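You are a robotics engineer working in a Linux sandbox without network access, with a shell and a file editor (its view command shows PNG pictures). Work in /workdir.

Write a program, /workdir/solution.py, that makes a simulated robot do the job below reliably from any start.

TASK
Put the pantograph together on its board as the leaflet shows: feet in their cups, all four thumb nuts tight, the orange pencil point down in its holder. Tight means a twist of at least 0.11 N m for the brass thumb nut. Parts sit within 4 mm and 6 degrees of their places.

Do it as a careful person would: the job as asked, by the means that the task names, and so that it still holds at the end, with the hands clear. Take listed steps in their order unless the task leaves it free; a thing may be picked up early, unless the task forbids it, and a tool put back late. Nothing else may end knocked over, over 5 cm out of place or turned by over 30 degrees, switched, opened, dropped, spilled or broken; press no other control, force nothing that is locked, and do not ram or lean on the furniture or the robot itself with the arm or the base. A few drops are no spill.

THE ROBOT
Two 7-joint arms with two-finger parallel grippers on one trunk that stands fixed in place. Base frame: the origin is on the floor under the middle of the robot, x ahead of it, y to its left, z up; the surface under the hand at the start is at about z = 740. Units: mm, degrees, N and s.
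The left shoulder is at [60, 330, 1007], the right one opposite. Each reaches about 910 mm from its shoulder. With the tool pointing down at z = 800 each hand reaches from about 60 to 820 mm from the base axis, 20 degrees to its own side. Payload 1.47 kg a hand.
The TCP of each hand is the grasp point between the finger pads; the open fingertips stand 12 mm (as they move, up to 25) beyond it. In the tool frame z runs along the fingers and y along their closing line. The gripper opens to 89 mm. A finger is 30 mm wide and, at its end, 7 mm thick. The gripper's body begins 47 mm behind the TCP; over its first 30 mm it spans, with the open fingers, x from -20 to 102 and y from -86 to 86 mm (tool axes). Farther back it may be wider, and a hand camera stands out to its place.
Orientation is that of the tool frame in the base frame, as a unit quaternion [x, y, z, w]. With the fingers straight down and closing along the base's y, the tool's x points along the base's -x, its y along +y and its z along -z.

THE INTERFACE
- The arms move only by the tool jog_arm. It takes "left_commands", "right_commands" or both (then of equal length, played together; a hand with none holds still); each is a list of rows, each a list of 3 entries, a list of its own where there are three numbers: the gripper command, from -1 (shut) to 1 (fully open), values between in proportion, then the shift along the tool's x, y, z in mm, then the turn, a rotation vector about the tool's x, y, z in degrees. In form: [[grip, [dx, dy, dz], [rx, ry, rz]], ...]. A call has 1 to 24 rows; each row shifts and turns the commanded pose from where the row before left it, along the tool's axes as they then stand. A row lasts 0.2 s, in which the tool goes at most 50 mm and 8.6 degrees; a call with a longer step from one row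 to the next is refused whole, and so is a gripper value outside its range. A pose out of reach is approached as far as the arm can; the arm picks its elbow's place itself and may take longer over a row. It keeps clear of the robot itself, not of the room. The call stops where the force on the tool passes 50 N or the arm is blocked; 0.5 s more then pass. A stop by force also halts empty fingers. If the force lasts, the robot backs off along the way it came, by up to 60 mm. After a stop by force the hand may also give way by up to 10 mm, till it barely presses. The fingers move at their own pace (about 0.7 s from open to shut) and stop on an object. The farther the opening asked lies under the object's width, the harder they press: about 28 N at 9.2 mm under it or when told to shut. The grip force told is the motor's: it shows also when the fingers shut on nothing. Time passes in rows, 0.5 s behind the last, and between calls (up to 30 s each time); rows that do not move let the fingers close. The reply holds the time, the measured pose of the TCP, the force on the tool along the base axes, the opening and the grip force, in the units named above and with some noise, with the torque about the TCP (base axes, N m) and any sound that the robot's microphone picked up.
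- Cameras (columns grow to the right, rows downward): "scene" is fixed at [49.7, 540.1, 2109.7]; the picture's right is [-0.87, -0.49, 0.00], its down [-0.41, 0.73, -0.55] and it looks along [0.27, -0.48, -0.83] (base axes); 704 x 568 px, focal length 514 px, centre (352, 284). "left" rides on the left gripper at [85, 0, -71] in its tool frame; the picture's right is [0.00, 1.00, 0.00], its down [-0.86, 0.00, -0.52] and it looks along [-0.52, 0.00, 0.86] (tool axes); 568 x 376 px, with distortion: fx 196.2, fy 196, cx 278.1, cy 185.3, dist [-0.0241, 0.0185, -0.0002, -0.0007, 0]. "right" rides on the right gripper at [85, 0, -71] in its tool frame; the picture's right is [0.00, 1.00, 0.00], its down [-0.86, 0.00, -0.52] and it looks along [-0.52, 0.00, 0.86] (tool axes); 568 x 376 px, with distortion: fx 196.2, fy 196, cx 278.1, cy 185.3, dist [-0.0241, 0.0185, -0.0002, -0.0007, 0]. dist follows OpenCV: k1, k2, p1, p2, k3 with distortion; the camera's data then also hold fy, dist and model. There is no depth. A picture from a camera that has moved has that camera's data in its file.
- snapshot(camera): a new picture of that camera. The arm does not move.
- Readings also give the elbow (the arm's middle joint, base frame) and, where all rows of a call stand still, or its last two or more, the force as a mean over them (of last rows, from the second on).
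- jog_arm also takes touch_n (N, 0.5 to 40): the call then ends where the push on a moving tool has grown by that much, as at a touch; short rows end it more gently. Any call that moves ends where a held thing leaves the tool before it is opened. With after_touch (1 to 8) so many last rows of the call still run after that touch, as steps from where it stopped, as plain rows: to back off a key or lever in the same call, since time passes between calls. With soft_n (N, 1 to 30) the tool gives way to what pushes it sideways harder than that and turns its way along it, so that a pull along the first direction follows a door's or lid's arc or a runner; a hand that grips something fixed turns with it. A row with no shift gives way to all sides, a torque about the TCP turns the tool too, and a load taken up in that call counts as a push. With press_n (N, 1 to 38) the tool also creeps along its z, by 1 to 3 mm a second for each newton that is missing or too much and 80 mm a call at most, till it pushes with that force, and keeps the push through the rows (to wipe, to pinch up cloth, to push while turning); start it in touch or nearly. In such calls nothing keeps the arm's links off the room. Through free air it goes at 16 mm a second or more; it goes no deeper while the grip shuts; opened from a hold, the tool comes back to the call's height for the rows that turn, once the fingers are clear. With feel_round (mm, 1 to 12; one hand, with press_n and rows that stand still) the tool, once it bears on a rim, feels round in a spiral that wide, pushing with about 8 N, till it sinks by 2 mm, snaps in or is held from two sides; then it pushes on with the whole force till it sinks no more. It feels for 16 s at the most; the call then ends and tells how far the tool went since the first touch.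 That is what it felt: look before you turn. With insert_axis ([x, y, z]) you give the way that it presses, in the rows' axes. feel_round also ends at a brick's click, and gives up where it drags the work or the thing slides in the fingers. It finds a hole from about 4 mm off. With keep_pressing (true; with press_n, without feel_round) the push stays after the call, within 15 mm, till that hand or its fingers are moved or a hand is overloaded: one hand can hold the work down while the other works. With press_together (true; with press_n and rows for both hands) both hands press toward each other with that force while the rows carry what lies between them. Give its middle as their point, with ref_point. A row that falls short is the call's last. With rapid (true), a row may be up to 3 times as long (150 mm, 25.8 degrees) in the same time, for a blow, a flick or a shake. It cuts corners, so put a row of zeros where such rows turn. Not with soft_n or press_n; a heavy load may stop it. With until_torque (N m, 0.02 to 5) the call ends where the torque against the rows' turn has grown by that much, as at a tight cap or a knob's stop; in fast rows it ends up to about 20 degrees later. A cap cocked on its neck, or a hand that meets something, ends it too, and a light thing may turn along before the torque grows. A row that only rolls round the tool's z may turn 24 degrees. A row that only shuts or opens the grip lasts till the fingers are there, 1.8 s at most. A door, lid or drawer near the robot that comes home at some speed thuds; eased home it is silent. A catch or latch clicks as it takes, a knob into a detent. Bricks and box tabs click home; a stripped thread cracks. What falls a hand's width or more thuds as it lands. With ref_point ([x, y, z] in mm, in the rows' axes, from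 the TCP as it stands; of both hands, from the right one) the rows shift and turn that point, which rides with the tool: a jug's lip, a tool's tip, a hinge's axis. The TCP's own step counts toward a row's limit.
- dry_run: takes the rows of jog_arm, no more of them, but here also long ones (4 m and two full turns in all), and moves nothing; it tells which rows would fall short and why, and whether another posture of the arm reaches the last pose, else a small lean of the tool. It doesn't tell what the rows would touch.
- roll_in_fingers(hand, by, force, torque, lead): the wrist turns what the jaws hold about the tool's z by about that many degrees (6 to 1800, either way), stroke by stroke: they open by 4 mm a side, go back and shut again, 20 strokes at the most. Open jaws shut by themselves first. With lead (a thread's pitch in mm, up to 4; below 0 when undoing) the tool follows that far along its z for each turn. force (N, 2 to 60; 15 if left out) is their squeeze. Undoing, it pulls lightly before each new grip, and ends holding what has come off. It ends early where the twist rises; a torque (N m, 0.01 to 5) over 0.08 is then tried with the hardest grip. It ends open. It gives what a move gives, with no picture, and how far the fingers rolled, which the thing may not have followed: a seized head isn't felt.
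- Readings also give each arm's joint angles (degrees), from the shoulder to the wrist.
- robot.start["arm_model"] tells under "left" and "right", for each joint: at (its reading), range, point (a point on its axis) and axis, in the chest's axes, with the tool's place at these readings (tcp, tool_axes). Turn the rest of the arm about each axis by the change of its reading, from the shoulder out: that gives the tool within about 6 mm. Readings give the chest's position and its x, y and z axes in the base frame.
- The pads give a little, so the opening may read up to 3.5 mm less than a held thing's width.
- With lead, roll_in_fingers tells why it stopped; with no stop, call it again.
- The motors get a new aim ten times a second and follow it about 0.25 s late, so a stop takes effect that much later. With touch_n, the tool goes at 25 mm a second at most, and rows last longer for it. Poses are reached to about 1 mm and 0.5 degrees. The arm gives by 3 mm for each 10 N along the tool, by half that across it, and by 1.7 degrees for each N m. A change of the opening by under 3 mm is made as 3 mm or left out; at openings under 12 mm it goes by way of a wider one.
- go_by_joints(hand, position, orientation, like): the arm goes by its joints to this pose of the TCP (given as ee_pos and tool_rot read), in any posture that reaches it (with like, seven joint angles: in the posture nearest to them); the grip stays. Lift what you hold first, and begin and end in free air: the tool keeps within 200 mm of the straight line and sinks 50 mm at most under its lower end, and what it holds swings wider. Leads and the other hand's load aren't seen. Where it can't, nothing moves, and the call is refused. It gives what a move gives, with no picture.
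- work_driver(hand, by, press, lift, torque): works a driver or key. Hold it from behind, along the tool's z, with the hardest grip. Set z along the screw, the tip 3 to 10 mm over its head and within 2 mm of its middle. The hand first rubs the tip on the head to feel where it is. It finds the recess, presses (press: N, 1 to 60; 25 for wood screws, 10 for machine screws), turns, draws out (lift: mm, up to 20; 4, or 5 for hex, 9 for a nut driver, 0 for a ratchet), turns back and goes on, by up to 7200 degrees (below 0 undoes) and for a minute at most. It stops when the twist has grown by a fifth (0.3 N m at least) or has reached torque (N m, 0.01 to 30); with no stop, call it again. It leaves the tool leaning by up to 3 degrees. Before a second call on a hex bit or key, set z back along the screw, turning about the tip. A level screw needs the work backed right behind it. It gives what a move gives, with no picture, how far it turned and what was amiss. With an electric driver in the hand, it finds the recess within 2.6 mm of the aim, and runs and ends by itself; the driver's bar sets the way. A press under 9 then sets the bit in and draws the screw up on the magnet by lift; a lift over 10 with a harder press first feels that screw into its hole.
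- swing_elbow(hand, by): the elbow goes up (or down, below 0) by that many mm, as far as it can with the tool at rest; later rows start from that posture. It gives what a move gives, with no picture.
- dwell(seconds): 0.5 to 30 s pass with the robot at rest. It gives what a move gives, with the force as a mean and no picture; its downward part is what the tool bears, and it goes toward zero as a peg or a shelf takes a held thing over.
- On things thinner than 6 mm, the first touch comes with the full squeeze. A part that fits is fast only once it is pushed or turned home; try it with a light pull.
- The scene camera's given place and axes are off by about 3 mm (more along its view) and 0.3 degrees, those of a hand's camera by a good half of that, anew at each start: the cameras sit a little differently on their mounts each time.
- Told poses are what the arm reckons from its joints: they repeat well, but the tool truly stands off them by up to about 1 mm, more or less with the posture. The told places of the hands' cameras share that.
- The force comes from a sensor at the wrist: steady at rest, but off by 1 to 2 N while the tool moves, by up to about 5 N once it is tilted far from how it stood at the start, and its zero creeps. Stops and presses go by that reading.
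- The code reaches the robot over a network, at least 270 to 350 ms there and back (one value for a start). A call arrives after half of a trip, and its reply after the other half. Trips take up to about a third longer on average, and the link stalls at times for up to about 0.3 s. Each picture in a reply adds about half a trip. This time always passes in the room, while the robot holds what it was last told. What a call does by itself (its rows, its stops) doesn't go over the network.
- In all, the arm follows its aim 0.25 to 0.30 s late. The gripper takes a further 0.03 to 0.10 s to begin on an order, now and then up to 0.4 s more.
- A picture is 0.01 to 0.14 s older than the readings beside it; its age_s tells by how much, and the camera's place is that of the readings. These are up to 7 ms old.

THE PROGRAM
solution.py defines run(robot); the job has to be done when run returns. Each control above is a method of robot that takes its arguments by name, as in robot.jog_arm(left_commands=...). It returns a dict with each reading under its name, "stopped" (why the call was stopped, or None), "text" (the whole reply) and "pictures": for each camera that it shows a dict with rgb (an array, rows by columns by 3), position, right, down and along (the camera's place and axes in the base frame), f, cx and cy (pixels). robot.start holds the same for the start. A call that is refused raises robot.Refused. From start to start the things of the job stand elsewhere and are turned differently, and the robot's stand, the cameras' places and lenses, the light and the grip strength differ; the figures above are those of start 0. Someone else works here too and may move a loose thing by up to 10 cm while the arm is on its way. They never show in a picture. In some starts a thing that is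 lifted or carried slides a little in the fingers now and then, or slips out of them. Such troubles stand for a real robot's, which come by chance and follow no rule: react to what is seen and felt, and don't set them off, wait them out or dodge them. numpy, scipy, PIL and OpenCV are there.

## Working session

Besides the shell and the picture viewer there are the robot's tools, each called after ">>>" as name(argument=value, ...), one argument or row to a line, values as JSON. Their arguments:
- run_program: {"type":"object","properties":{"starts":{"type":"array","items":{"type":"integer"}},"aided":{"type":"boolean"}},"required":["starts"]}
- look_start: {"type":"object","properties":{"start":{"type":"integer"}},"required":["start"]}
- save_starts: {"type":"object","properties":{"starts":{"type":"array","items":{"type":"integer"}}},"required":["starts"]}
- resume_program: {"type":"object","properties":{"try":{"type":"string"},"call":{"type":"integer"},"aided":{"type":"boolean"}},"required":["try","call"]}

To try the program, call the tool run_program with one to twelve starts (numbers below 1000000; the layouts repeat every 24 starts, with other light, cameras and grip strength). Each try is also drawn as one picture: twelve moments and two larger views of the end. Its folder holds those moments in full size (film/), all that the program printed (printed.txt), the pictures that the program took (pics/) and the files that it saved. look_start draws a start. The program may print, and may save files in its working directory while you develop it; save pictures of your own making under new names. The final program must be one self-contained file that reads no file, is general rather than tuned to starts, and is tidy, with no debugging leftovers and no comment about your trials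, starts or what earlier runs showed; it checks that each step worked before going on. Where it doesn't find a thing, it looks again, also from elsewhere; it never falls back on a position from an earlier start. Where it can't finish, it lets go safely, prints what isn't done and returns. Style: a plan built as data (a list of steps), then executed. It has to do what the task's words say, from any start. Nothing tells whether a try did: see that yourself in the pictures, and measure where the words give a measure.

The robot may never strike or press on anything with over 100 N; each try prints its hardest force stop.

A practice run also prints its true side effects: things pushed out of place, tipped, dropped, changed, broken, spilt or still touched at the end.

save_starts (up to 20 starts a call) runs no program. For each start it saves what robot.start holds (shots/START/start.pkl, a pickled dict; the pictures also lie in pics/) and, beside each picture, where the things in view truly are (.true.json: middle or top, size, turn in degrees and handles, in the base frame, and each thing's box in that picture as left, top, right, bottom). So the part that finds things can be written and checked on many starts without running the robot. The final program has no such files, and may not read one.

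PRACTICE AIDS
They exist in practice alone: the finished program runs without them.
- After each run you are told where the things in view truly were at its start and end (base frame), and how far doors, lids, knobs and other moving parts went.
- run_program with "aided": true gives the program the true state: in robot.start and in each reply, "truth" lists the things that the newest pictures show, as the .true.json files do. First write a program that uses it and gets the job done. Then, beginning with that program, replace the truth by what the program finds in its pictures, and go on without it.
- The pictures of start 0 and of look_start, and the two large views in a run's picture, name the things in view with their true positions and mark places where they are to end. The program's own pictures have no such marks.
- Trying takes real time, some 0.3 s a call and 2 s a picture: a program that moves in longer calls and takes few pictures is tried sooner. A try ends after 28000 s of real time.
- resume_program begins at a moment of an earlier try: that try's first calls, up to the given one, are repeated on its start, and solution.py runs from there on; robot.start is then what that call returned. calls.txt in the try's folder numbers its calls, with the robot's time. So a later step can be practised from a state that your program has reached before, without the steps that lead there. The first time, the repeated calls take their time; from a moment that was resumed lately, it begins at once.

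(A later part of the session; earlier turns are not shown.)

```bash
cd /workdir && wc -l src/*.py && cat src/10_base.py src/15_shapes.py
```

```text
  164 src/10_base.py
  136 src/15_shapes.py
  227 src/20_view.py
  201 src/30_find.py
  216 src/35_plan.py
  186 src/40_arm.py
  349 src/50_bench.py
   75 src/60_bars.py
  170 src/70_nuts.py
   32 src/80_pencil.py
   52 src/90_plan.py
 1808 total
"""Assembles a pantograph on its board with two arms and their hand cameras."""
import collections
import copy
import functools
import itertools
import math

import cv2
import numpy as np
from scipy.spatial.transform import Rotation

UP = np.array([0.0, 0.0, 1.0])
TABLE = 740.0
SHOULDER = {"left": np.array([60.0, 330.0, 1007.0]), "right": np.array([60.0, -330.0, 1007.0])}
CAMERA_IN_TOOL = np.array([85.0, 0.0, -71.0])
CAMERA_TILT = 31.15
EASY_REACH = 622.0
FULL_REACH = 638.0
SAFE_HEIGHT = 940.0
SIDE_LIMIT = 565.0


class Trouble(Exception):
    """A step did not work out."""


# ---------------------------------------------------------------- poses

def unit(v):
    v = np.asarray(v, float)
    return v / np.linalg.norm(v, axis=-1, keepdims=True)


def wrap(angle):
    return (angle + 180.0) % 360.0 - 180.0


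def bearing(v):
    return math.degrees(math.atan2(v[1], v[0]))


def heading(angle):
    return np.array([math.cos(math.radians(angle)), math.sin(math.radians(angle)), 0.0])


def turn(vector):
    return Rotation.from_rotvec(np.asarray(vector, float), degrees=True).as_matrix()


def turn_of(matrix):
    return Rotation.from_matrix(matrix).as_rotvec(degrees=True)


def attitude(azimuth, lean=0.0, roll=0.0):
    """Tool axes with the camera toward `azimuth` and the fingers leaning that way from straight down."""
    return Rotation.from_euler("ZYX", [azimuth, -lean, roll + 180.0], degrees=True).as_matrix()


def angles_of(matrix):
    azimuth, pitch, roll = Rotation.from_matrix(matrix).as_euler("ZYX", degrees=True)
    return np.array([azimuth, -pitch, wrap(roll - 180.0)])


class Pose:
    """A rigid placement, or an array of them; `a @ b` chains two and `a(points)` maps points."""

    def __init__(self, p=(0.0, 0.0, 0.0), R=None):
        self.p = np.array(p, float)
        self.R = np.eye(3) if R is None else np.array(R, float)

    def __call__(self, points):
        return np.asarray(points, float) @ self.R.swapaxes(-1, -2) + (self.p if self.p.ndim == 1 else self.p[..., None, :])

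    def __matmul__(self, other):
        return Pose((self.R @ other.p[..., None])[..., 0] + self.p, self.R @ other.R)

    def __getitem__(self, index):
        return Pose(self.p[index], self.R[index])

    def inverse(self):
        back = self.R.swapaxes(-1, -2)
        return Pose(-(back @ self.p[..., None])[..., 0], back)

    def shifted(self, shift):
        return Pose(self.p + shift, self.R)

    def raised(self, height):
        return self.shifted(UP * height)

    def turned(self, vector, about):
        Q = turn(vector)
        return Pose(about + Q @ (self.p - about), Q @ self.R)

    @property
    def yaw(self):
        return bearing(self.R[:, 0])

    @property
    def tilt(self):
        return math.degrees(math.acos(np.clip(self.R[2, 2], -1.0, 1.0)))


def stack(poses):
    return Pose([pose.p for pose in poses], [pose.R for pose in poses])


def spun(vector):
    return Pose(R=turn(vector))


def flat(x, y, z, yaw=0.0):
    return Pose((x, y, z), turn(UP * yaw))


def dot(a, b):
    return np.sum(a * b, -1)


def posture(side, tool):
    """Shoulder-to-wrist distance and the three wrist angles of tool poses, with the elbow up."""
    axis = tool.R[..., 2]
    flange = tool.p - 247.0 * axis - SHOULDER[side]
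    forearm = unit(flange)
    for _ in range(6):
        offset = unit(forearm - dot(forearm, axis)[..., None] * axis + 1e-6)
        wrist = flange - 76.0 * offset
        span = np.linalg.norm(wrist, axis=-1)
        corner = np.arccos(np.clip((351.2 ** 2 + span ** 2 - 297.7 ** 2) / (702.4 * span), -1.0, 1.0))
        slope = (np.arcsin(wrist[..., 2] / span) - corner - math.radians(12.75))[..., None]
        level = unit(wrist * [1.0, 1.0, 0.0])
        forearm = level * np.cos(slope) + UP * np.sin(slope)
    under = level * np.sin(slope) - UP * np.cos(slope)
    twist = np.degrees(np.arctan2(dot(axis, np.cross(forearm, under)), dot(axis, under)))
    bend = np.degrees(np.arccos(np.clip(dot(forearm, axis), -1.0, 1.0)))
    spin = np.degrees(np.arctan2(-dot(offset, tool.R[..., 1]), dot(offset, tool.R[..., 0])))
    return span, twist, bend, spin


def sideways(tool):
    """How far out to the side the wrist stands, where a wall may be."""
    return abs(tool.p[..., 1] - 247.0 * tool.R[..., 1, 2])


def strain(side, tool):
    """0 for an easy tool pose, growing toward the arm's limits, infinite beyond them."""
    span, twist, bend, spin = posture(side, tool)
    possible = (260.0 < span) & (span < FULL_REACH) & (abs(twist) < 85.0) & (15.0 < bend) & (bend < 150.0) & (abs(spin) < 155.0)
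    excess = np.maximum(0.0, [(span - 600.0) / 15.0, (25.0 - bend) / 6.0, (abs(spin) - 110.0) / 30.0, (abs(twist) - 45.0) / 20.0,
                              (sideways(tool) - 510.0) / 25.0])
    return np.where(possible & (sideways(tool) < SIDE_LIMIT), np.sum(excess ** 2, 0), np.inf)


def eased(side, tool, limit=EASY_REACH, least_bend=15.0):
    """The pose, drawn in or set more upright as far as the arm needs to keep clear of its limits."""
    inward = unit((SHOULDER[side] - tool.p) * [1.0, 1.0, 0.0])
    for _ in range(100):
        span, twist, bend, _ = posture(side, tool)
        if bend < least_bend or abs(twist) > 85.0:
            tool = Pose(tool.p, attitude(*(angles_of(tool.R) * [1.0, 0.95, 0.95])))
        elif span > limit or sideways(tool) > SIDE_LIMIT:
            tool = tool.shifted(inward * 4.0)
        else:
            break
    return tool


# ---------------------------------------------------------------- shapes

def ring(radius, z, x=0.0, count=32):
    angle = np.arange(count) * 2 * np.pi / count
    return np.stack([x + radius * np.cos(angle), radius * np.sin(angle), np.full(count, float(z))], 1)


def lathe(*profile, x=0.0):
    return np.vstack([ring(radius, z, x) for radius, z in profile])


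def box(xs, ys, zs):
    return np.array([[x, y, z] for x in xs for y in ys for z in zs], float)


def skin(spans, spacing):
    """Points all over the faces of a box."""
    points = box(*(np.linspace(low, high, math.ceil((high - low) / spacing) + 1) for low, high in spans))
    return points[np.any(np.isclose(points, np.min(spans, 1)) | np.isclose(points, np.max(spans, 1)), 1)]


def slab(half):
    """A bar's body: 20 wide, 6 thick, with rounded corners and bevelled edges."""
    corner = ring(1.0, 0.0)
    middles = np.sign(corner + [1e-6, 1e-6, 0.0]) * [half - 8.5, 1.5, 0.0]
    return np.vstack([middles + corner * r + UP * z for r, z in ((7.7, -3), (8.5, -2.2), (8.5, 2.2), (7.7, 3))])


class Piece:
    """A convex piece of a thing, or a round hole in it, and the tone that sets it off in a picture."""

    def __init__(self, points, tone, hole=False):
        self.points, self.tone, self.hole = np.asarray(points, float), tone, hole
        self.low, self.high = self.points[:, 2].min(), self.points[:, 2].max()


def stud(x):
    return Piece(lathe((2.9, 3), (2.9, 20.2), (2.2, 21), x=x), "other")


def foot(x):
    return Piece(lathe((6.5, -3), (10, -13), (10, -16), (9, -17), x=x), "black")


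def bore(x, radius=3.5, top=3.0):
    return Piece(ring(radius, top, x), "other", hole=True)


def cup(x, y, inner, outer):
    at = np.array([x, y, 0.0])
    return [Piece(lathe((outer, 0), (outer, 3)) + at, "black"),
            Piece(lathe((inner, 3), (inner, 0)) + at, "white", hole=True)]


class Kind:
    """What a thing looks like: pieces to fit it by, and further ones that only take up room."""

    def __init__(self, name, fitted, others=(), half=0.0):
        self.name, self.fitted, self.half, self.tone = name, list(fitted), half, fitted[0].tone
        self.solids = [piece for piece in self.fitted + list(others) if not piece.hole]
        self.corners = np.vstack([piece.points for piece in self.solids])
        self.points = np.vstack([skin(np.stack([piece.points.min(0), piece.points.max(0)], 1), 12.0) for piece in self.solids])


PIVOT = np.array([-165.0, -62.0, 0.0])
RISING, FALLING = 110.0 * heading(48.0), 110.0 * heading(-48.0)
RED_JOINT, APEX = PIVOT + RISING, PIVOT + 2 * RISING
TRACER, BLUE_JOINT = RED_JOINT + FALLING, APEX + FALLING
BOARD_TOP, TRAY_TOP = TABLE + 12.0, TABLE + 9.0

RED = Kind("red bar", [Piece(slab(122), "red"), bore(-110), stud(0), stud(110), foot(0), foot(110)], half=122)
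GREEN = Kind("green bar", [Piece(slab(67), "green"), stud(-55), stud(55), foot(55)],
             [Piece(lathe((4, -3), (4, -17), x=-55), "other")], 67)
BLUE = Kind("blue bar", [Piece(slab(122), "blue"), bore(-110), bore(0), Piece(lathe((9, 3), (9, 17), x=110), "black"),
                         Piece(lathe((9, -3), (9, -23), x=110), "black")], half=122)
YELLOW = Kind("yellow bar", [Piece(slab(67), "yellow"), bore(-55), bore(55)], half=67)
NUT = Kind("thumb nut", [Piece(lathe((11.5, 6), (12, 5.5), (12, -5.5), (11.5, -6)), "brass"),
                         Piece(lathe((7, -6), (7, -10)), "brass"), bore(0, 3.3, 6), bore(0, 3.3, -10)])
PENCIL = Kind("pencil", [Piece(lathe((5, 105), (5, 16)), "reddish")], [Piece(lathe((5, 16), (0.5, 0)), "other")])
HOLDER = Kind("pencil holder", [Piece(lathe((9, 0), (9, 40)), "black")])
SHEET = Kind("board's plate", [Piece(box((-190, 190), (-125, 125), (-12, 0)), "white")])
BOARD = Kind("board", cup(*TRACER[:2], 4.6, 8.2) + cup(*APEX[:2], 10.6, 14.2) + cup(*BLUE_JOINT[:2], 10.6, 14.2)
             + [Piece(lathe((12, 0), (12, 14)) + PIVOT, "black"), Piece(lathe((3, 14), (3, 28), (2, 29)) + PIVOT, "black")],
             [SHEET.fitted[0]])
PLANK = Piece(box((-140, 140), (-90, 90), (-9, 0)), "wood")
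SOCKET = Kind("pencil stand", [Piece(box((-11, 11), (49, 71), (0, 42)), "wood")])
STAND_TRAY = Kind("side board", [PLANK], SOCKET.solids)
RACK_TRAY = Kind("side board", [PLANK],
                 [Piece(box((x - 5, x + 5), (y - 17, y + 17), (0, 21)), "wood") for x, y in ((-72, 60), (72, 60), (-38, 0), (38, 0))]
                 + [Piece(lathe((3, 0), (3, 7)) + [x, -60, 0], "other") for x in (-90, -30, 30, 90)])


class Thing:
    """A thing of the job and where it was last seen."""

    def __init__(self, kind, pose=None):
        self.kind, self.pose = kind, pose


def finger_tip(opening):
    """How far the fingertips stand beyond the TCP at this opening."""
    return float(np.interp(opening, [0, 10, 24, 32, 50, 70, 89], [24.5, 25, 25.1, 24.7, 22.9, 19, 12.3]))


def finger_boxes(opening):
    """Pad, backing and knuckle of the finger on the tool's +y side, each as its x, y and z spans."""
    y, tip = opening / 2.0, finger_tip(opening)
    return [((-15, 15), (y, y + 7), (tip - 40, tip)),
            ((-10, 10), (y + 7, y + 14), (tip - 40, tip - 10)),
            ((-15, 15), (y, y + 18), (-47, tip - 38))]


def hand_boxes(opening):
    """The whole hand as boxes in the tool frame: first the six of the fingers, then the rest."""
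    y, tip = opening / 2.0, finger_tip(opening)
    one_side = finger_boxes(opening) + [((-9, 9), (y, min(y + 51, 89)), (-90, tip - 54))]
    return [(xs, (sign * ys[0], sign * ys[1])[::sign], zs) for xs, ys, zs in one_side for sign in (1, -1)] + [
        ((-24, 24), (-53, 53), (-80, -45)), ((-38, 38), (-53, 53), (-150, -80)), ((-45, 45), (-45, 57), (-290, -150)),
        ((-55, -20), (-18, 18), (-120, -78)), ((70, 113), (-22, 22), (-102, -62)), ((38, 88), (-10, 10), (-128, -88))]


@functools.lru_cache(None)
def hand_points(opening):
    """Points on the fingers, and points on the rest of the hand."""
    boxes = hand_boxes(opening)
    return np.vstack([skin(spans, 6.0) for spans in boxes[:6]]), np.vstack([skin(spans, 15.0) for spans in boxes[6:]])


def inside(points, boxes, margin):
    """For each set of points, whether any of them lies in one of the boxes."""
    hit = np.zeros(points.shape[:-2], bool)
    for spans in np.array(boxes, float):
        hit |= np.all((points > spans[:, 0] - margin) & (points < spans[:, 1] + margin), -1).any(-1)
    return hit
```

```bash
cd /workdir && cat src/50_bench.py
```

```text
# ---------------------------------------------------------------- looking and handling

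SURVEY = {"left": ((545, 420), (685, 400), (685, 130), (545, 110)),
          "right": ((535, -120), (685, -100), (695, -340), (535, -360))}
REST = {"left": Pose((550, 490, SAFE_HEIGHT), attitude(18, 5)), "right": Pose((550, -490, SAFE_HEIGHT), attitude(-18, 5))}
GAUGE_LOOKS = ((230, 80, 5), (230, 0, 0, 25), (230, -80, 5))
BAR_LOOKS = (((205, 75, 5), (195, 0, -5), (205, -75, 5)), ((230, -45, 0), (230, 10, 0, 15), (230, 55, 0)))
NUT_LOOKS = (((155, 105, 0), (155, 0, 0), (155, -105, 0)), ((175, -70, 0), (175, 15, 0, 15), (175, 70, 0)))
RELAY_PRICE = 5.0


def levelled(pose, pitch_limit, roll_limit):
    """The pose without such small tilts as a resting thing does not have."""
    yaw, pitch, roll = Rotation.from_matrix(pose.R).as_euler("ZYX", degrees=True)
    angles = [yaw, pitch * (abs(pitch) > pitch_limit), roll * (abs(roll) > roll_limit)]
    return Pose(pose.p, Rotation.from_euler("ZYX", angles, degrees=True).as_matrix())


def resting(pose, views, relief):
    """A nut's pose, set square on the ground where the pictures and the ground allow no other way to lie."""
    heights = relief.height(ring(12.0, 0.0) + pose.p, relief.top).clip(TABLE)
    for tilt, height in ((0.0, 10.0), (180.0, 6.0)):
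        if abs(pose.tilt - tilt) < (25.0 if np.ptp(heights) < 1.0 else 9.0):
            ground = min(heights, key=lambda ground: abs(ground + height - pose.p[2]))
            if abs(ground + height - pose.p[2]) < 3.0:
                return fit(NUT, Pose((*pose.p[:2], ground + height), turn([tilt, 0, 0])), views, (2, 2, 0, 0, 0, 0))[0]
    return pose


class Hold:
    """A thing in a hand: the number of the grip, and the thing's pose in the tool's frame."""

    def __init__(self, arm, thing, number):
        self.arm, self.thing, self.number, self.grips = arm, thing, number, GRIPS[thing.kind]
        planned, held = self.grips.tools[number].inverse(), arm.tool.inverse() @ thing.pose
        if thing.kind.half:
            axis = held.R[:, np.argmax(abs(planned.R[1]))]
            parallel = np.array([0.0, np.sign(axis[1]), 0.0])
        else:
            axis = held.R[:, 2]
            parallel = unit(axis * [1.0, 0.0, 1.0])
        centred = (held.p[0], planned.p[1], held.p[2])
        self.pose = Pose(centred, turn(np.degrees(np.cross(axis, parallel))) @ held.R)

    def tool_for(self, pose):
        return pose @ self.pose.inverse()

    def masked(self, views):
        return [view.without([Thing(self.thing.kind, view.tool @ self.pose)]) for view in views]

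    def gauge(self, views):
        """Takes the thing's pose in the fingers anew from pictures, as it may have slid."""
        kind, held, views = self.thing.kind, self.pose, [view.from_tool() for view in views]
        slack = abs(held.R.T) @ np.array([[3.0, 0.3, 1.5], [0.2, 1.0, 0.1]] if kind.half else [[0.8, 0.4, 1.5], [0.0, 2.0, 0.0]]).T
        pose, support = fit(kind, held, views, slack.T.ravel(), (4, 3, 2, 1.5, 1.5))
        if support < 0.65:
            guesses = [held.shifted(-self.arm.tool.R[2] * [slid, 0, slid]) for slid in (0, 3, 6)]
            guesses += [held.shifted([slid, 0, 0]) for slid in (-8, 8)]
            guesses += [held.turned([0, angle, 0], np.array([0, 0, 18.0])) for angle in (-8, 8)]
            other, better = best_fit(kind, guesses, views, slack.T.ravel() * (5.0 if kind.half else 1.5))
            if better > max(support + 0.1, 0.45):
                pose, support = other, better
        if kind is NUT:                             # it is too small for one camera to tell its distance
            pose = Pose(CAMERA_IN_TOOL + unit(pose.p - CAMERA_IN_TOOL) * np.linalg.norm(held.p - CAMERA_IN_TOOL), pose.R)
        if support > 0.35:
            self.pose = pose
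        self.thing.pose = self.arm.tool @ self.pose
        if self.arm.opening < self.grips.widths[self.number] - 4.0 or kind.half and support < 0.35:
            raise Trouble(f"the {kind.name} is not in the fingers as it was")


class Bench:
    """The two arms, and what is known of the things on the table."""

    def __init__(self, robot):
        self.arms = {side: Arm(robot, side) for side in SHOULDER}
        self.parked, self.hold = set(), None
        self.backdrop = np.full(FIELD.shape[:2], TABLE + 140.0, np.float32)
        self.board, self.trays, self.nuts, self.fitted = Thing(BOARD), [], [], {}
        self.parts = {kind: Thing(kind) for kind in (RED, GREEN, BLUE, YELLOW, PENCIL)}
        self.things, self.seated = {BOARD: self.board, **self.parts}, [self.board]
        self.chance = np.random.default_rng(0)

    def where(self, kind):
        return self.things[kind].pose

    def movables(self, *but):
        return [thing for thing in [*self.parts.values(), *self.nuts] if thing.pose and thing not in but]

    def relief(self, *but):
        return Relief([self.board] * bool(self.board.pose) + self.trays + self.movables(*but), self.backdrop)

    def seat(self, thing, pose):
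        """Takes a thing as part of the pantograph from now on."""
        thing.pose = pose
        self.seated += [thing] * (thing not in self.seated)

    def park(self, side):
        if side not in self.parked:
            self.arms[side].travel(REST[side], self.relief())
            self.parked.add(side)

    def arm(self, side):
        """That arm, with the other one out of its way."""
        self.park("left" if side == "right" else "right")
        self.parked.discard(side)
        return self.arms[side]

    def nearer(self, point):
        """The hand to look at a point with: the one at work, unless the other is much nearer."""
        return min(SHOULDER, key=lambda side: np.linalg.norm(point - SHOULDER[side]) + 60.0 * (side in self.parked))

    def look_from(self, side, point, stands):
        """Pictures of a point, one from each stand as `Arm.facing` takes it."""
        arm, relief, views = self.arm(side), self.relief(), []
        if arm.asked < 89.0:
            arm.grip(89.0)
        for stand in stands:
            tool = arm.facing(point, *stand)
            lack = 15.0 - relief.gap(stack([tool]), np.vstack(hand_points(89)), relief.wide)[0]
            arm.travel(eased(side, tool.raised(max(0.0, lack))), relief)
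            views.append(arm.look())
        return views

    def sweep(self, side):
        """Pictures of that hand's half of the table."""
        self.park(side)
        arm, views = self.arm(side), []
        arm.grip(89.0)
        for x, y in SURVEY[side]:
            arm.jump(Pose((x, y, SAFE_HEIGHT + 5.0), attitude(0.0, CAMERA_TILT)))
            views.append(arm.look())
        return views

    def survey(self, doubt):
        """Finds the board, gauges each camera's seat on it, and finds all the rest."""
        for side, arm in self.arms.items():
            arm.jump(REST[side])
            self.parked.add(side)
        pictures = {side: self.sweep(side) for side in SURVEY}
        views = pictures["left"] + pictures["right"]
        board = find_board(BOARD, views)
        for side in ("right", "left"):
            if board is None:
                raise Trouble("the board is not to be seen")
            own = pictures[side] + self.look_from(side, board([-30, 0, 0]), GAUGE_LOOKS)
            board, share, seat = fit(BOARD, board, own, (3, 3, 0.3, 0, 0, 1), (6, 4, 3, 2, 1.5), (2, 2, 3, 0.25, 0.25, 0.25))
            if share < 0.3:
                raise Trouble("the board is not where it seemed to be")
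            self.arms[side].mount = self.arms[side].mount @ seat
        self.board.pose, self.trays, self.backdrop = board, find_trays(views, board), find_backdrop(views, board)
        self.take_stock(views)

    def surveyed(self, look):
        return any(thing.pose for thing in self.parts.values())

    def take_stock(self, views):
        """Finds all that is not yet part of the pantograph."""
        for kind, thing in self.parts.items():
            if thing not in self.seated:
                thing.pose = find_pencil(views) if kind is PENCIL else find_bar(kind, views)
        self.nuts = [nut for nut in self.nuts if nut in self.fitted.values()]
        self.nuts += [Thing(NUT, Pose(spot)) for spot in self.nut_spots(views)]

    def review(self):
        """Looks the whole table over again."""
        views = self.sweep("left") + self.sweep("right")
        found = find_board(self.whole(), views)
        if found and not self.board_shift(views):
            self.shift_board(found @ self.board.pose.inverse())
        self.take_stock(views)

    def whole(self):
        """The looks of the board with all that sits on it."""
        back = self.board.pose.inverse()
        pieces = [Piece((back @ thing.pose)(piece.points), piece.tone) for thing in self.seated for piece in thing.kind.solids]
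        plain = [piece for piece in pieces if piece.tone not in ("other", "brass")]
        return Kind("pantograph", plain, [piece for piece in pieces if piece not in plain])

    def board_shift(self, views):
        """The move from where the board is thought to be to where pictures show it; None if they don't."""
        views = [view.without(self.movables(*self.seated)) for view in views]
        pose, share = fit(self.whole(), self.board.pose, views, (6, 6, 1.5, 0, 0, 1.5), (12, 8, 5, 3, 2, 1.5))
        return flat(*pose.p[:2], self.board.pose.p[2], pose.yaw) @ self.board.pose.inverse() if share > 0.35 else None

    def shift_board(self, shift):
        for thing in self.seated:
            thing.pose = shift @ thing.pose

    def inspect(self, point, stands):
        """Pictures of a point on the board. The board slides easily, so its place is taken anew from them."""
        views = self.look_from(self.nearer(point), point, stands)
        shift = self.board_shift(views)
        note("inspect", shift and shift(point) - point, shift and shift.yaw)
        if shift and np.linalg.norm(shift(point) - point) > 1.2:
            self.shift_board(shift)
        return views

    def loose_nut(self, near, doubt):
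        """A nut that is on no stud yet, the nearer to that point the better."""
        if all(nut in self.seated or not nut.pose for nut in self.nuts):
            self.review()
        loose = [nut for nut in self.nuts if nut.pose and nut not in self.seated]
        loose = loose[:4 - sum(thing.kind is NUT for thing in self.seated)]
        if not loose:
            raise Trouble("no loose nut is to be seen")
        return min(loose, key=lambda nut: np.linalg.norm(nut.pose.p - near) + 100.0 * doubt * self.chance.random())

    def nut_spots(self, views):
        """Places on the table that look like a nut and are none of the known things."""
        known = self.movables() + [Thing(SOCKET, self.trays[0].pose)]
        relief = Relief([], self.backdrop)
        return [spot for spot in brass_spots([view.without(known) for view in views]) if relief.height(spot, relief.top) < TABLE + 30.0
                and all(np.linalg.norm((spot - nut.pose.p)[:2]) > 20.0 for nut in known if nut.kind is NUT)]

    def search(self, thing, views):
        """The thing's pose in these pictures, if they show it."""
        if thing.kind is PENCIL:
            return find_pencil(views)
        if thing.kind is not NUT:
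            pose = find_bar(thing.kind, views)
            return pose and levelled(pose, 2.0, 10.0)
        last, thing.pose = thing.pose.p, None
        spot = min(self.nut_spots(views), key=lambda spot: np.linalg.norm(spot - last), default=None)
        if spot is None or np.linalg.norm(spot - last) > 150.0:
            return None
        if np.linalg.norm((spot - last)[:2]) > 45.0:
            return Pose(spot)
        views = [view.without(self.movables()) for view in views]
        pose = find_nut(views, spot)
        return pose and resting(pose, views, self.relief())

    def locate(self, thing):
        """Finds a thing anew: where it was last seen, else anywhere on the table. Gives the close pictures."""
        for look in (0, 0, 1):
            if not thing.pose and thing.kind is not NUT:
                self.review()
            if thing.pose:
                middle = thing.pose(thing.kind.corners).mean(0)
                views = self.look_from(self.nearer(middle), middle, (NUT_LOOKS if thing.kind is NUT else BAR_LOOKS)[look])
                thing.pose = self.search(thing, views)
                if thing.pose and np.linalg.norm(thing.pose(thing.kind.corners).mean(0) - middle) < 30.0:
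                    return views
        raise Trouble(f"the {thing.kind.name} is not to be found")

    def reach(self, arm, thing, grip, opening, views, others):
        """Puts the open fingers round a thing, after a last look from close by in which `others` may hide it."""
        kind, tool = thing.kind, thing.pose @ grip
        arm.grip(opening)
        arm.travel(tool.shifted(40.0 * pad_way(tool)), self.relief())
        close = arm.look().without(others)
        if fit(kind, thing.pose, [close], (2, 2, 1, 1, 1, 1))[1] < 0.35:
            raise Trouble(f"the {kind.name} is no longer where it was")
        slack = (2, 2, 1, 0, 0.3, 1) if kind.half else (2, 2, 0.2, 0, 0, 0)
        thing.pose, _ = fit(kind, thing.pose, [close] * 2 + [view.without(others) for view in views], slack)
        tool = thing.pose @ grip
        arm.settle(tool.shifted(28.0 * pad_way(tool)), 0.5)
        if not arm.move(tool, 5.0, touch_n=4.0) and np.linalg.norm(arm.tool.p - tool.p) > 1.5:
            raise Trouble(f"something is in the way of the fingers at the {kind.name}")
        arm.settle(tool, 0.5, 1)

    def pick(self, thing, side, number, tool, views):
        """Takes a thing with that grip."""
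        arm, grips = self.arm(side), GRIPS[thing.kind]
        thing.pose = tool @ grips.tools[number].inverse()
        self.reach(arm, thing, grips.tools[number], grips.openings[number], views, self.movables(thing))
        hold = Hold(arm, thing, number)
        if not -3.0 < arm.grip(0.0) - grips.widths[number] < 2.0:
            raise Trouble(f"the fingers did not close on the {thing.kind.name} as they should")
        self.hold = hold
        if not arm.move(arm.aim.raised(grips.lift), 6.0):
            raise Trouble(f"the {thing.kind.name} did not come up: {arm.reply['stopped']}")
        hold.gauge([arm.look()])

    def carry(self, pose):
        hold = self.hold
        try:
            hold.arm.travel(hold.tool_for(pose), self.relief(hold.thing), [hold.pose(hold.thing.kind.points)])
        finally:
            hold.thing.pose = hold.arm.tool @ hold.pose

    def sight_over(self, pose, aside):
        """Two pictures with the held thing to either side of a pose, and with that thing left out of them."""
        views = []
        for way in (-1.0, 1.0):
            self.carry(pose.shifted(way * aside * self.hold.tool_for(pose).R[:, 1]))
            views.append(self.hold.arm.look())
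        self.hold.gauge(views)
        return self.hold.masked(views)

    def let_go(self):
        hold, self.hold = self.hold, None
        hold.thing.pose = hold.arm.tool @ hold.pose
        hold.arm.withdraw(hold.grips.openings[hold.number])

    def put_down(self, pose):
        hold, arm = self.hold, self.hold.arm
        self.carry(pose.raised(14.0))
        hold.gauge([arm.look()])
        arm.move(hold.tool_for(pose).raised(10.0))
        arm.move(hold.tool_for(pose).raised(-1.0), 1.5, touch_n=2.5)
        self.let_go()

    def fetch(self, thing, place, doubt):
        """Gets a thing into a hand so that it can be set in that place, putting it down for a new grip if need be.

        Gives the place, turned as the grip has it. The more `doubt`, the more the choice strays from the best grip.
        """
        grips = GRIPS[thing.kind]
        for _ in range(6):
            views = self.locate(thing)
            relief = self.relief(thing)
            picks, tools, wanted, ends = {}, {}, {}, {}
            for side in SHOULDER:
                picks[side], tools[side] = grips.costs(side, thing.pose, relief)
                wanted[side], ends[side] = grips.costs(side, place, relief)
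                picks[side] += doubt * self.chance.random(len(grips.prices))
                wanted[side] += grips.prices + grips.preferences
            cost, side = min(((picks[side] + wanted[side]).min(), side) for side in SHOULDER)
            number, stop = (picks[side] + wanted[side]).argmin(), None
            if thing.kind is NUT and thing.pose.tilt > 0.1:
                cost = np.inf
            if cost > RELAY_PRICE:
                relay = grips.relay(relief, picks, wanted)
                if relay[0] + RELAY_PRICE < cost:
                    cost, side, number, stop = relay
            if not np.isfinite(cost):
                raise Trouble(f"no hand can get a useful grip on the {thing.kind.name}")
            self.pick(thing, side, number, tools[side][number], views)
            if stop is None:
                return ends[side][number] @ grips.tools[number].inverse()
            self.put_down(stop)
        raise Trouble(f"the {thing.kind.name} does not come to lie as it should")

    def recover(self):
        """Sets down whatever a hand holds, in a free place if it can, and lifts the hands clear."""
        hold = self.hold
        if hold and hold.arm.opening > 3.0:
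            try:
                self.put_down(hold.grips.free_place(self.relief(hold.thing), hold.arm.side, hold.number))
            except Trouble:
                hold.arm.move(hold.arm.aim.raised(TABLE + 20.0 - hold.arm.aim.p[2]), 4.0, touch_n=3.0)
        if self.hold:
            self.let_go()
        for side, arm in self.arms.items():
            if side not in self.parked and arm.asked < 89.0 and not hold:
                arm.withdraw(max(arm.asked, arm.opening + 12.0))
```

```bash
cd /workdir && cat src/70_nuts.py src/90_plan.py; cat plan.sh x9/plan.sh 2>/dev/null; cat build.sh
```

```text
# ---------------------------------------------------------------- the nuts

PITCH, NUT_WIDTH = 1.0, 23.6
NUT_HOME, THREAD_START, STUD_TOUCH = 19.0, 25.0, 31.0
SNUG, TIGHT, ENOUGH = 0.09, 0.15, 0.2
GIVE = 0.25


def on_stud(bar, x, height):
    """The pose of a nut over the stud at `x`, that high above the middle of the bar."""
    return Pose(bar([x, 0.0, 0.0]) + UP * height)


def feel_stud(hold, place):
    """Touches the stud's top with the nut's collar, to learn how far along the line of sight the nut sits in the fingers.

    Tells whether the nut has gone onto the stud by itself.
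    """
    arm, tool = hold.arm, hold.tool_for(place)
    arm.settle(tool.shifted(4.0 * tool.R[:, 1]).raised(STUD_TOUCH - THREAD_START + 7.0))
    height = THREAD_START + arm.lower(tool.p[2] - 1.0) - tool.p[2]
    note("feel", height - STUD_TOUCH, arm.force, unit(place.p - tool(CAMERA_IN_TOOL)))
    if height > STUD_TOUCH + 6.5:
        raise Trouble("something is in the way over the stud")
    if height < THREAD_START + 1.5:
        return True
    sight, early = unit(place.p - tool(CAMERA_IN_TOOL)), height - STUD_TOUCH
    aside = sight * [1, 1, 0] * (early - np.clip(early, -0.8, 0.8)) / max(-sight[2], 0.5)
    hold.pose = hold.pose.shifted(tool.R.T @ (aside - early * UP))
    arm.move(arm.aim.raised(3.0))
    return False


def start_nut(bench, kind, x, doubt):
    if (kind, x) in bench.fitted and any(nut_on_stud(bench, kind, x, look) for look in range(2)):
        return
    bench.seated = [thing for thing in bench.seated if thing is not bench.fitted.get((kind, x))]
    place = on_stud(bench.where(kind), x, THREAD_START)
    thing = bench.fitted[kind, x] = bench.loose_nut(place.p, doubt)
    planned = bench.fetch(thing, place, doubt)
    hold = bench.hold
    shift = bench.board_shift(bench.sight_over(planned.raised(24.0), 26.0)) or Pose()
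    note("shift", shift(place.p) - place.p)
    place = Pose(shift(place.p), planned.R)
    hold.arm.move(hold.tool_for(place).raised(24.0))
    if not feel_stud(hold, place) and not hold.arm.insert(hold.tool_for(place), STUD_TOUCH - THREAD_START, 1.2):
        raise Trouble("the nut does not go onto its stud")
    bench.let_go()


def nut_on_stud(bench, kind, x, look, highest=THREAD_START + 3.0):
    """Whether pictures show the nut on its stud, no higher than that."""
    thing = bench.fitted[kind, x]
    views = bench.inspect(on_stud(bench.where(kind), x, NUT_HOME).p, NUT_LOOKS[look])
    views = [view.without([nut for nut in bench.nuts if nut is not thing]) for view in views]
    guesses = [on_stud(bench.where(kind), x, height) for height in (NUT_HOME, THREAD_START, STUD_TOUCH)]
    pose, share = best_fit(NUT, guesses, views, (2, 2, 3, 0, 0, 0))
    miss = pose.p - on_stud(bench.where(kind), x, 0.0).p
    note("nut_on_stud", kind.name, x, share, miss)
    if share < 0.35 or np.linalg.norm(miss[:2]) > 4.0 or not NUT_HOME - 2.5 < miss[2] < highest:
        return False
    bench.seat(thing, pose)
    return True


def nut_down(bench, kind, x, look):
    return nut_on_stud(bench, kind, x, look, NUT_HOME + 2.5)


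def best_stroke(bench, thing, home, doubt):
    """The longest easy turn of a hand round a nut: the hand, the grip's number, the nut's first yaw and the angle."""
    grips, relief, step = GRIPS[NUT], bench.relief(thing), 8.0
    among = np.flatnonzero(grips.tools.R[:, 2, 2] < -0.5)
    prices = grips.prices[among] + 5.0 * abs(grips.tools.R[among, 0, 2]) + (grips.tools[among].inverse().p[:, 0] / 6.0) ** 2
    prices += doubt * bench.chance.random(len(among))
    best = (np.inf,)
    for side in SHOULDER:
        yaws = bearing(home.p - SHOULDER[side]) + np.arange(144.0, -145.0, -step)
        tools = stack([flat(*home.p, yaw) for yaw in yaws])[:, None] @ grips.tools[among]
        worst = awkwardness(side, tools, grips.openings[among], relief, 24.0) + prices
        for count in range(1, len(yaws)):
            worst = np.maximum(worst[:-1], worst[1:])
            first, grip = np.unravel_index(worst.argmin(), worst.shape)
            best = min(best, (worst.min() + 700.0 / (count * step), side, among[grip], yaws[first], count * step))
    if not np.isfinite(best[0]) or best[-1] < 32.0:
        raise Trouble("no hand can turn the nut")
    return best[1:]


def screw_path(arm, held, angle, step):
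    """Tool poses that turn the nut that far clockwise, following its thread."""
    return [arm.aim @ held @ flat(0.0, 0.0, -PITCH * part / 360.0, -part) @ held.inverse()
            for part in np.linspace(0.0, angle, math.ceil(abs(angle) / step) + 1)[1:]]


def twist_on(arm, held):
    """The torque on the tool about the nut's axis."""
    return (arm.torque - np.cross(arm.tool.R @ held.p / 1000.0, arm.force))[2]


def idle_twist(arm, held):
    total = 0.0
    for _ in range(2):
        arm.rest()
        total += twist_on(arm, held)
    return total / 2.0


def draw_tight(arm, held, span, opening):
    """Turns the nut on in small steps while its twist grows, and lets go of it; gives the highest twist."""
    zero, highest = idle_twist(arm, held), 0.0
    arm.grip(0.0)
    for turned in np.arange(4.0, min(span, 60.0), 4.0):
        arm.follow(screw_path(arm, held, 4.0, 4.0))
        twist = twist_on(arm, held) - zero
        note("  twist", turned, twist, arm.force, arm.opening)
        highest = max(highest, twist)
        if twist > ENOUGH or twist < highest - 0.06 > SNUG or turned > 20.0 and highest < 0.06:
            break
    arm.grip(opening)
    return highest + zero - idle_twist(arm, held)


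def stroke(arm, held, span, near_end, opening):
    """Turns the nut once by the span; gives whether it ran freely, and its side forces at the start and at the end."""
    idle = arm.force
    if abs(arm.grip(0.0) - NUT_WIDTH) > 2.0:
        raise Trouble("the fingers did not close on the nut as they should")
    across = arm.tool.R[:, 1]
    early = across * (across @ (arm.force - idle))
    a = (arm.tool @ held).p; t = twist_on(arm, held)
    free = arm.follow(screw_path(arm, held, span, 4.0 if near_end else 8.0), until_torque=SNUG if near_end else ENOUGH)
    loaded = arm.force
    note("turn", arm.opening, a, (arm.tool @ held).p, early, twist_on(arm, held) - t, free, arm.joints.round())
    arm.grip(opening)
    return free, early * [1, 1, 0], (loaded - arm.force) * [1, 1, 0]


def tighten_nut(bench, kind, x, doubt):
    """Runs the nut down stroke by stroke. Side forces would walk the board away, so each stroke's path gives in to them."""
    if doubt:
        start_nut(bench, kind, x, doubt)
        if not nut_on_stud(bench, kind, x, 0):
            raise Trouble("the nut is not on its stud")
    thing, grips = bench.fitted[kind, x], GRIPS[NUT]
    home = Pose((*thing.pose.p[:2], bench.where(kind).p[2] + NUT_HOME))
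    side, number, yaw, span = best_stroke(bench, thing, home, doubt)
    note("stroke", side, grips.tools[number].inverse(), yaw, span)
    arm, held, opening = bench.arm(side), grips.tools[number].inverse(), grips.openings[number]
    high = thing.pose.p[2] - home.p[2]
    thing.pose = flat(*thing.pose.p, yaw)
    bench.reach(arm, thing, Pose(-high * UP) @ grips.tools[number], opening, bench.look_from(side, thing.pose.p, NUT_LOOKS[0][::2]), [])
    first, leverage = arm.tool, np.linalg.pinv(np.eye(3) - turn(-span * UP))
    left = high / PITCH * 360.0
    while left > -900.0:
        free, early, late = stroke(arm, held, span, left < span + 450.0, opening)
        note("  late", late, held.p, left)
        if free:
            first = first.shifted(GIVE * early)
            held = held.shifted(first.R.T @ leverage @ (GIVE * (late - early)))
        left -= max(arm.swing_back(first, held), 15.0)
        if not free:
            twist = draw_tight(arm, held, span, opening)
            note("tight", twist, left)
            if twist > TIGHT:
                return arm.withdraw(opening)
            left -= arm.swing_back(first, held)
    raise Trouble("the nut does not get tight")


# ---------------------------------------------------------------- the plan

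Step = collections.namedtuple("Step", "words action check what")
STUDS = (("the red bar's middle stud", RED, 0.0), ("the red bar's end stud", RED, 110.0),
         ("the green bar's tracer stud", GREEN, -55.0), ("the green bar's foot stud", GREEN, 55.0))
ATTEMPTS = 10

PLAN = [Step("find the board and the parts", Bench.survey, Bench.surveyed, ())]
PLAN += [Step(f"set the {kind.name} in its place", seat_bar, bar_seated, (kind,)) for kind in (RED, GREEN, BLUE, YELLOW)]
for words, *stud in STUDS:
    PLAN += [Step(f"set a nut on {words}", start_nut, nut_on_stud, stud),
             Step(f"tighten the nut on {words}", tighten_nut, nut_down, stud)]
PLAN += [Step("set the pencil in its holder", seat_pencil, pencil_seated, ())]


def carry_out(robot, bench, step):
    """Tries a step until a look, or a second one from elsewhere, shows it done; gives what is wrong, if anything."""
    wrong = None
    for attempt in range(ATTEMPTS):
        try:
            if wrong:
                bench.recover()
            if attempt % 3 == 2 and bench.board.pose:
                bench.review()
            step.action(bench, *step.what, min(1.5 * attempt, 6.0))
            if any(step.check(bench, *step.what, look) for look in range(2)):
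                return None
            wrong = "the pictures do not show it done"
        except (Trouble, robot.Refused) as trouble:
            wrong = str(trouble)
        note("RETRY", step.words, wrong)
    return wrong


def run(robot):
    bench = Bench(robot)
    for number, step in enumerate(PLAN):
        wrong = carry_out(robot, bench, step)
        if wrong:
            print(f"Could not {step.words}: {wrong}.")
            print("Not done: " + "; ".join(later.words for later in PLAN[number:]) + ".")
            break
    else:
        print("The pantograph is put together.")
    try:
        bench.recover()
        for side in SHOULDER:
            bench.park(side)
    except (Trouble, robot.Refused) as trouble:
        print(f"The hands are not at rest: {trouble}.")
#!/bin/bash
# plan.sh "python list of step numbers" [resume]: dev build that runs those steps of PLAN, saving the state after each
cd /workdir
cat > x9.py <<PY

@guarded
def run(robot):
    bench = load(robot, SAVED) if "$2" else Bench(robot)
    for n in $1:
        wrong = carry_out(robot, bench, PLAN[n]); note('STEP', n, PLAN[n].words, wrong, STATE['clock'])
        if wrong: print(n, wrong); break
        bench.arms['left'].rest(); save(bench, f's{n}')
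    bench.recover()
    for side in SHOULDER: bench.park(side)
PY
if [ -n "$2" ]; then ./build.sh src/90_plan.py dbg.py st.py x9.py; else ./build.sh src/90_plan.py dbg.py x9.py; fi
#!/bin/bash
# build.sh [experiment.py]  -> solution.py
cd /workdir
if [ -n "$1" ]; then cat src/[0-8]*.py "$@" > solution.py; else cat src/*.py > solution.py; fi
python3 -m py_compile solution.py && wc -l solution.py
```

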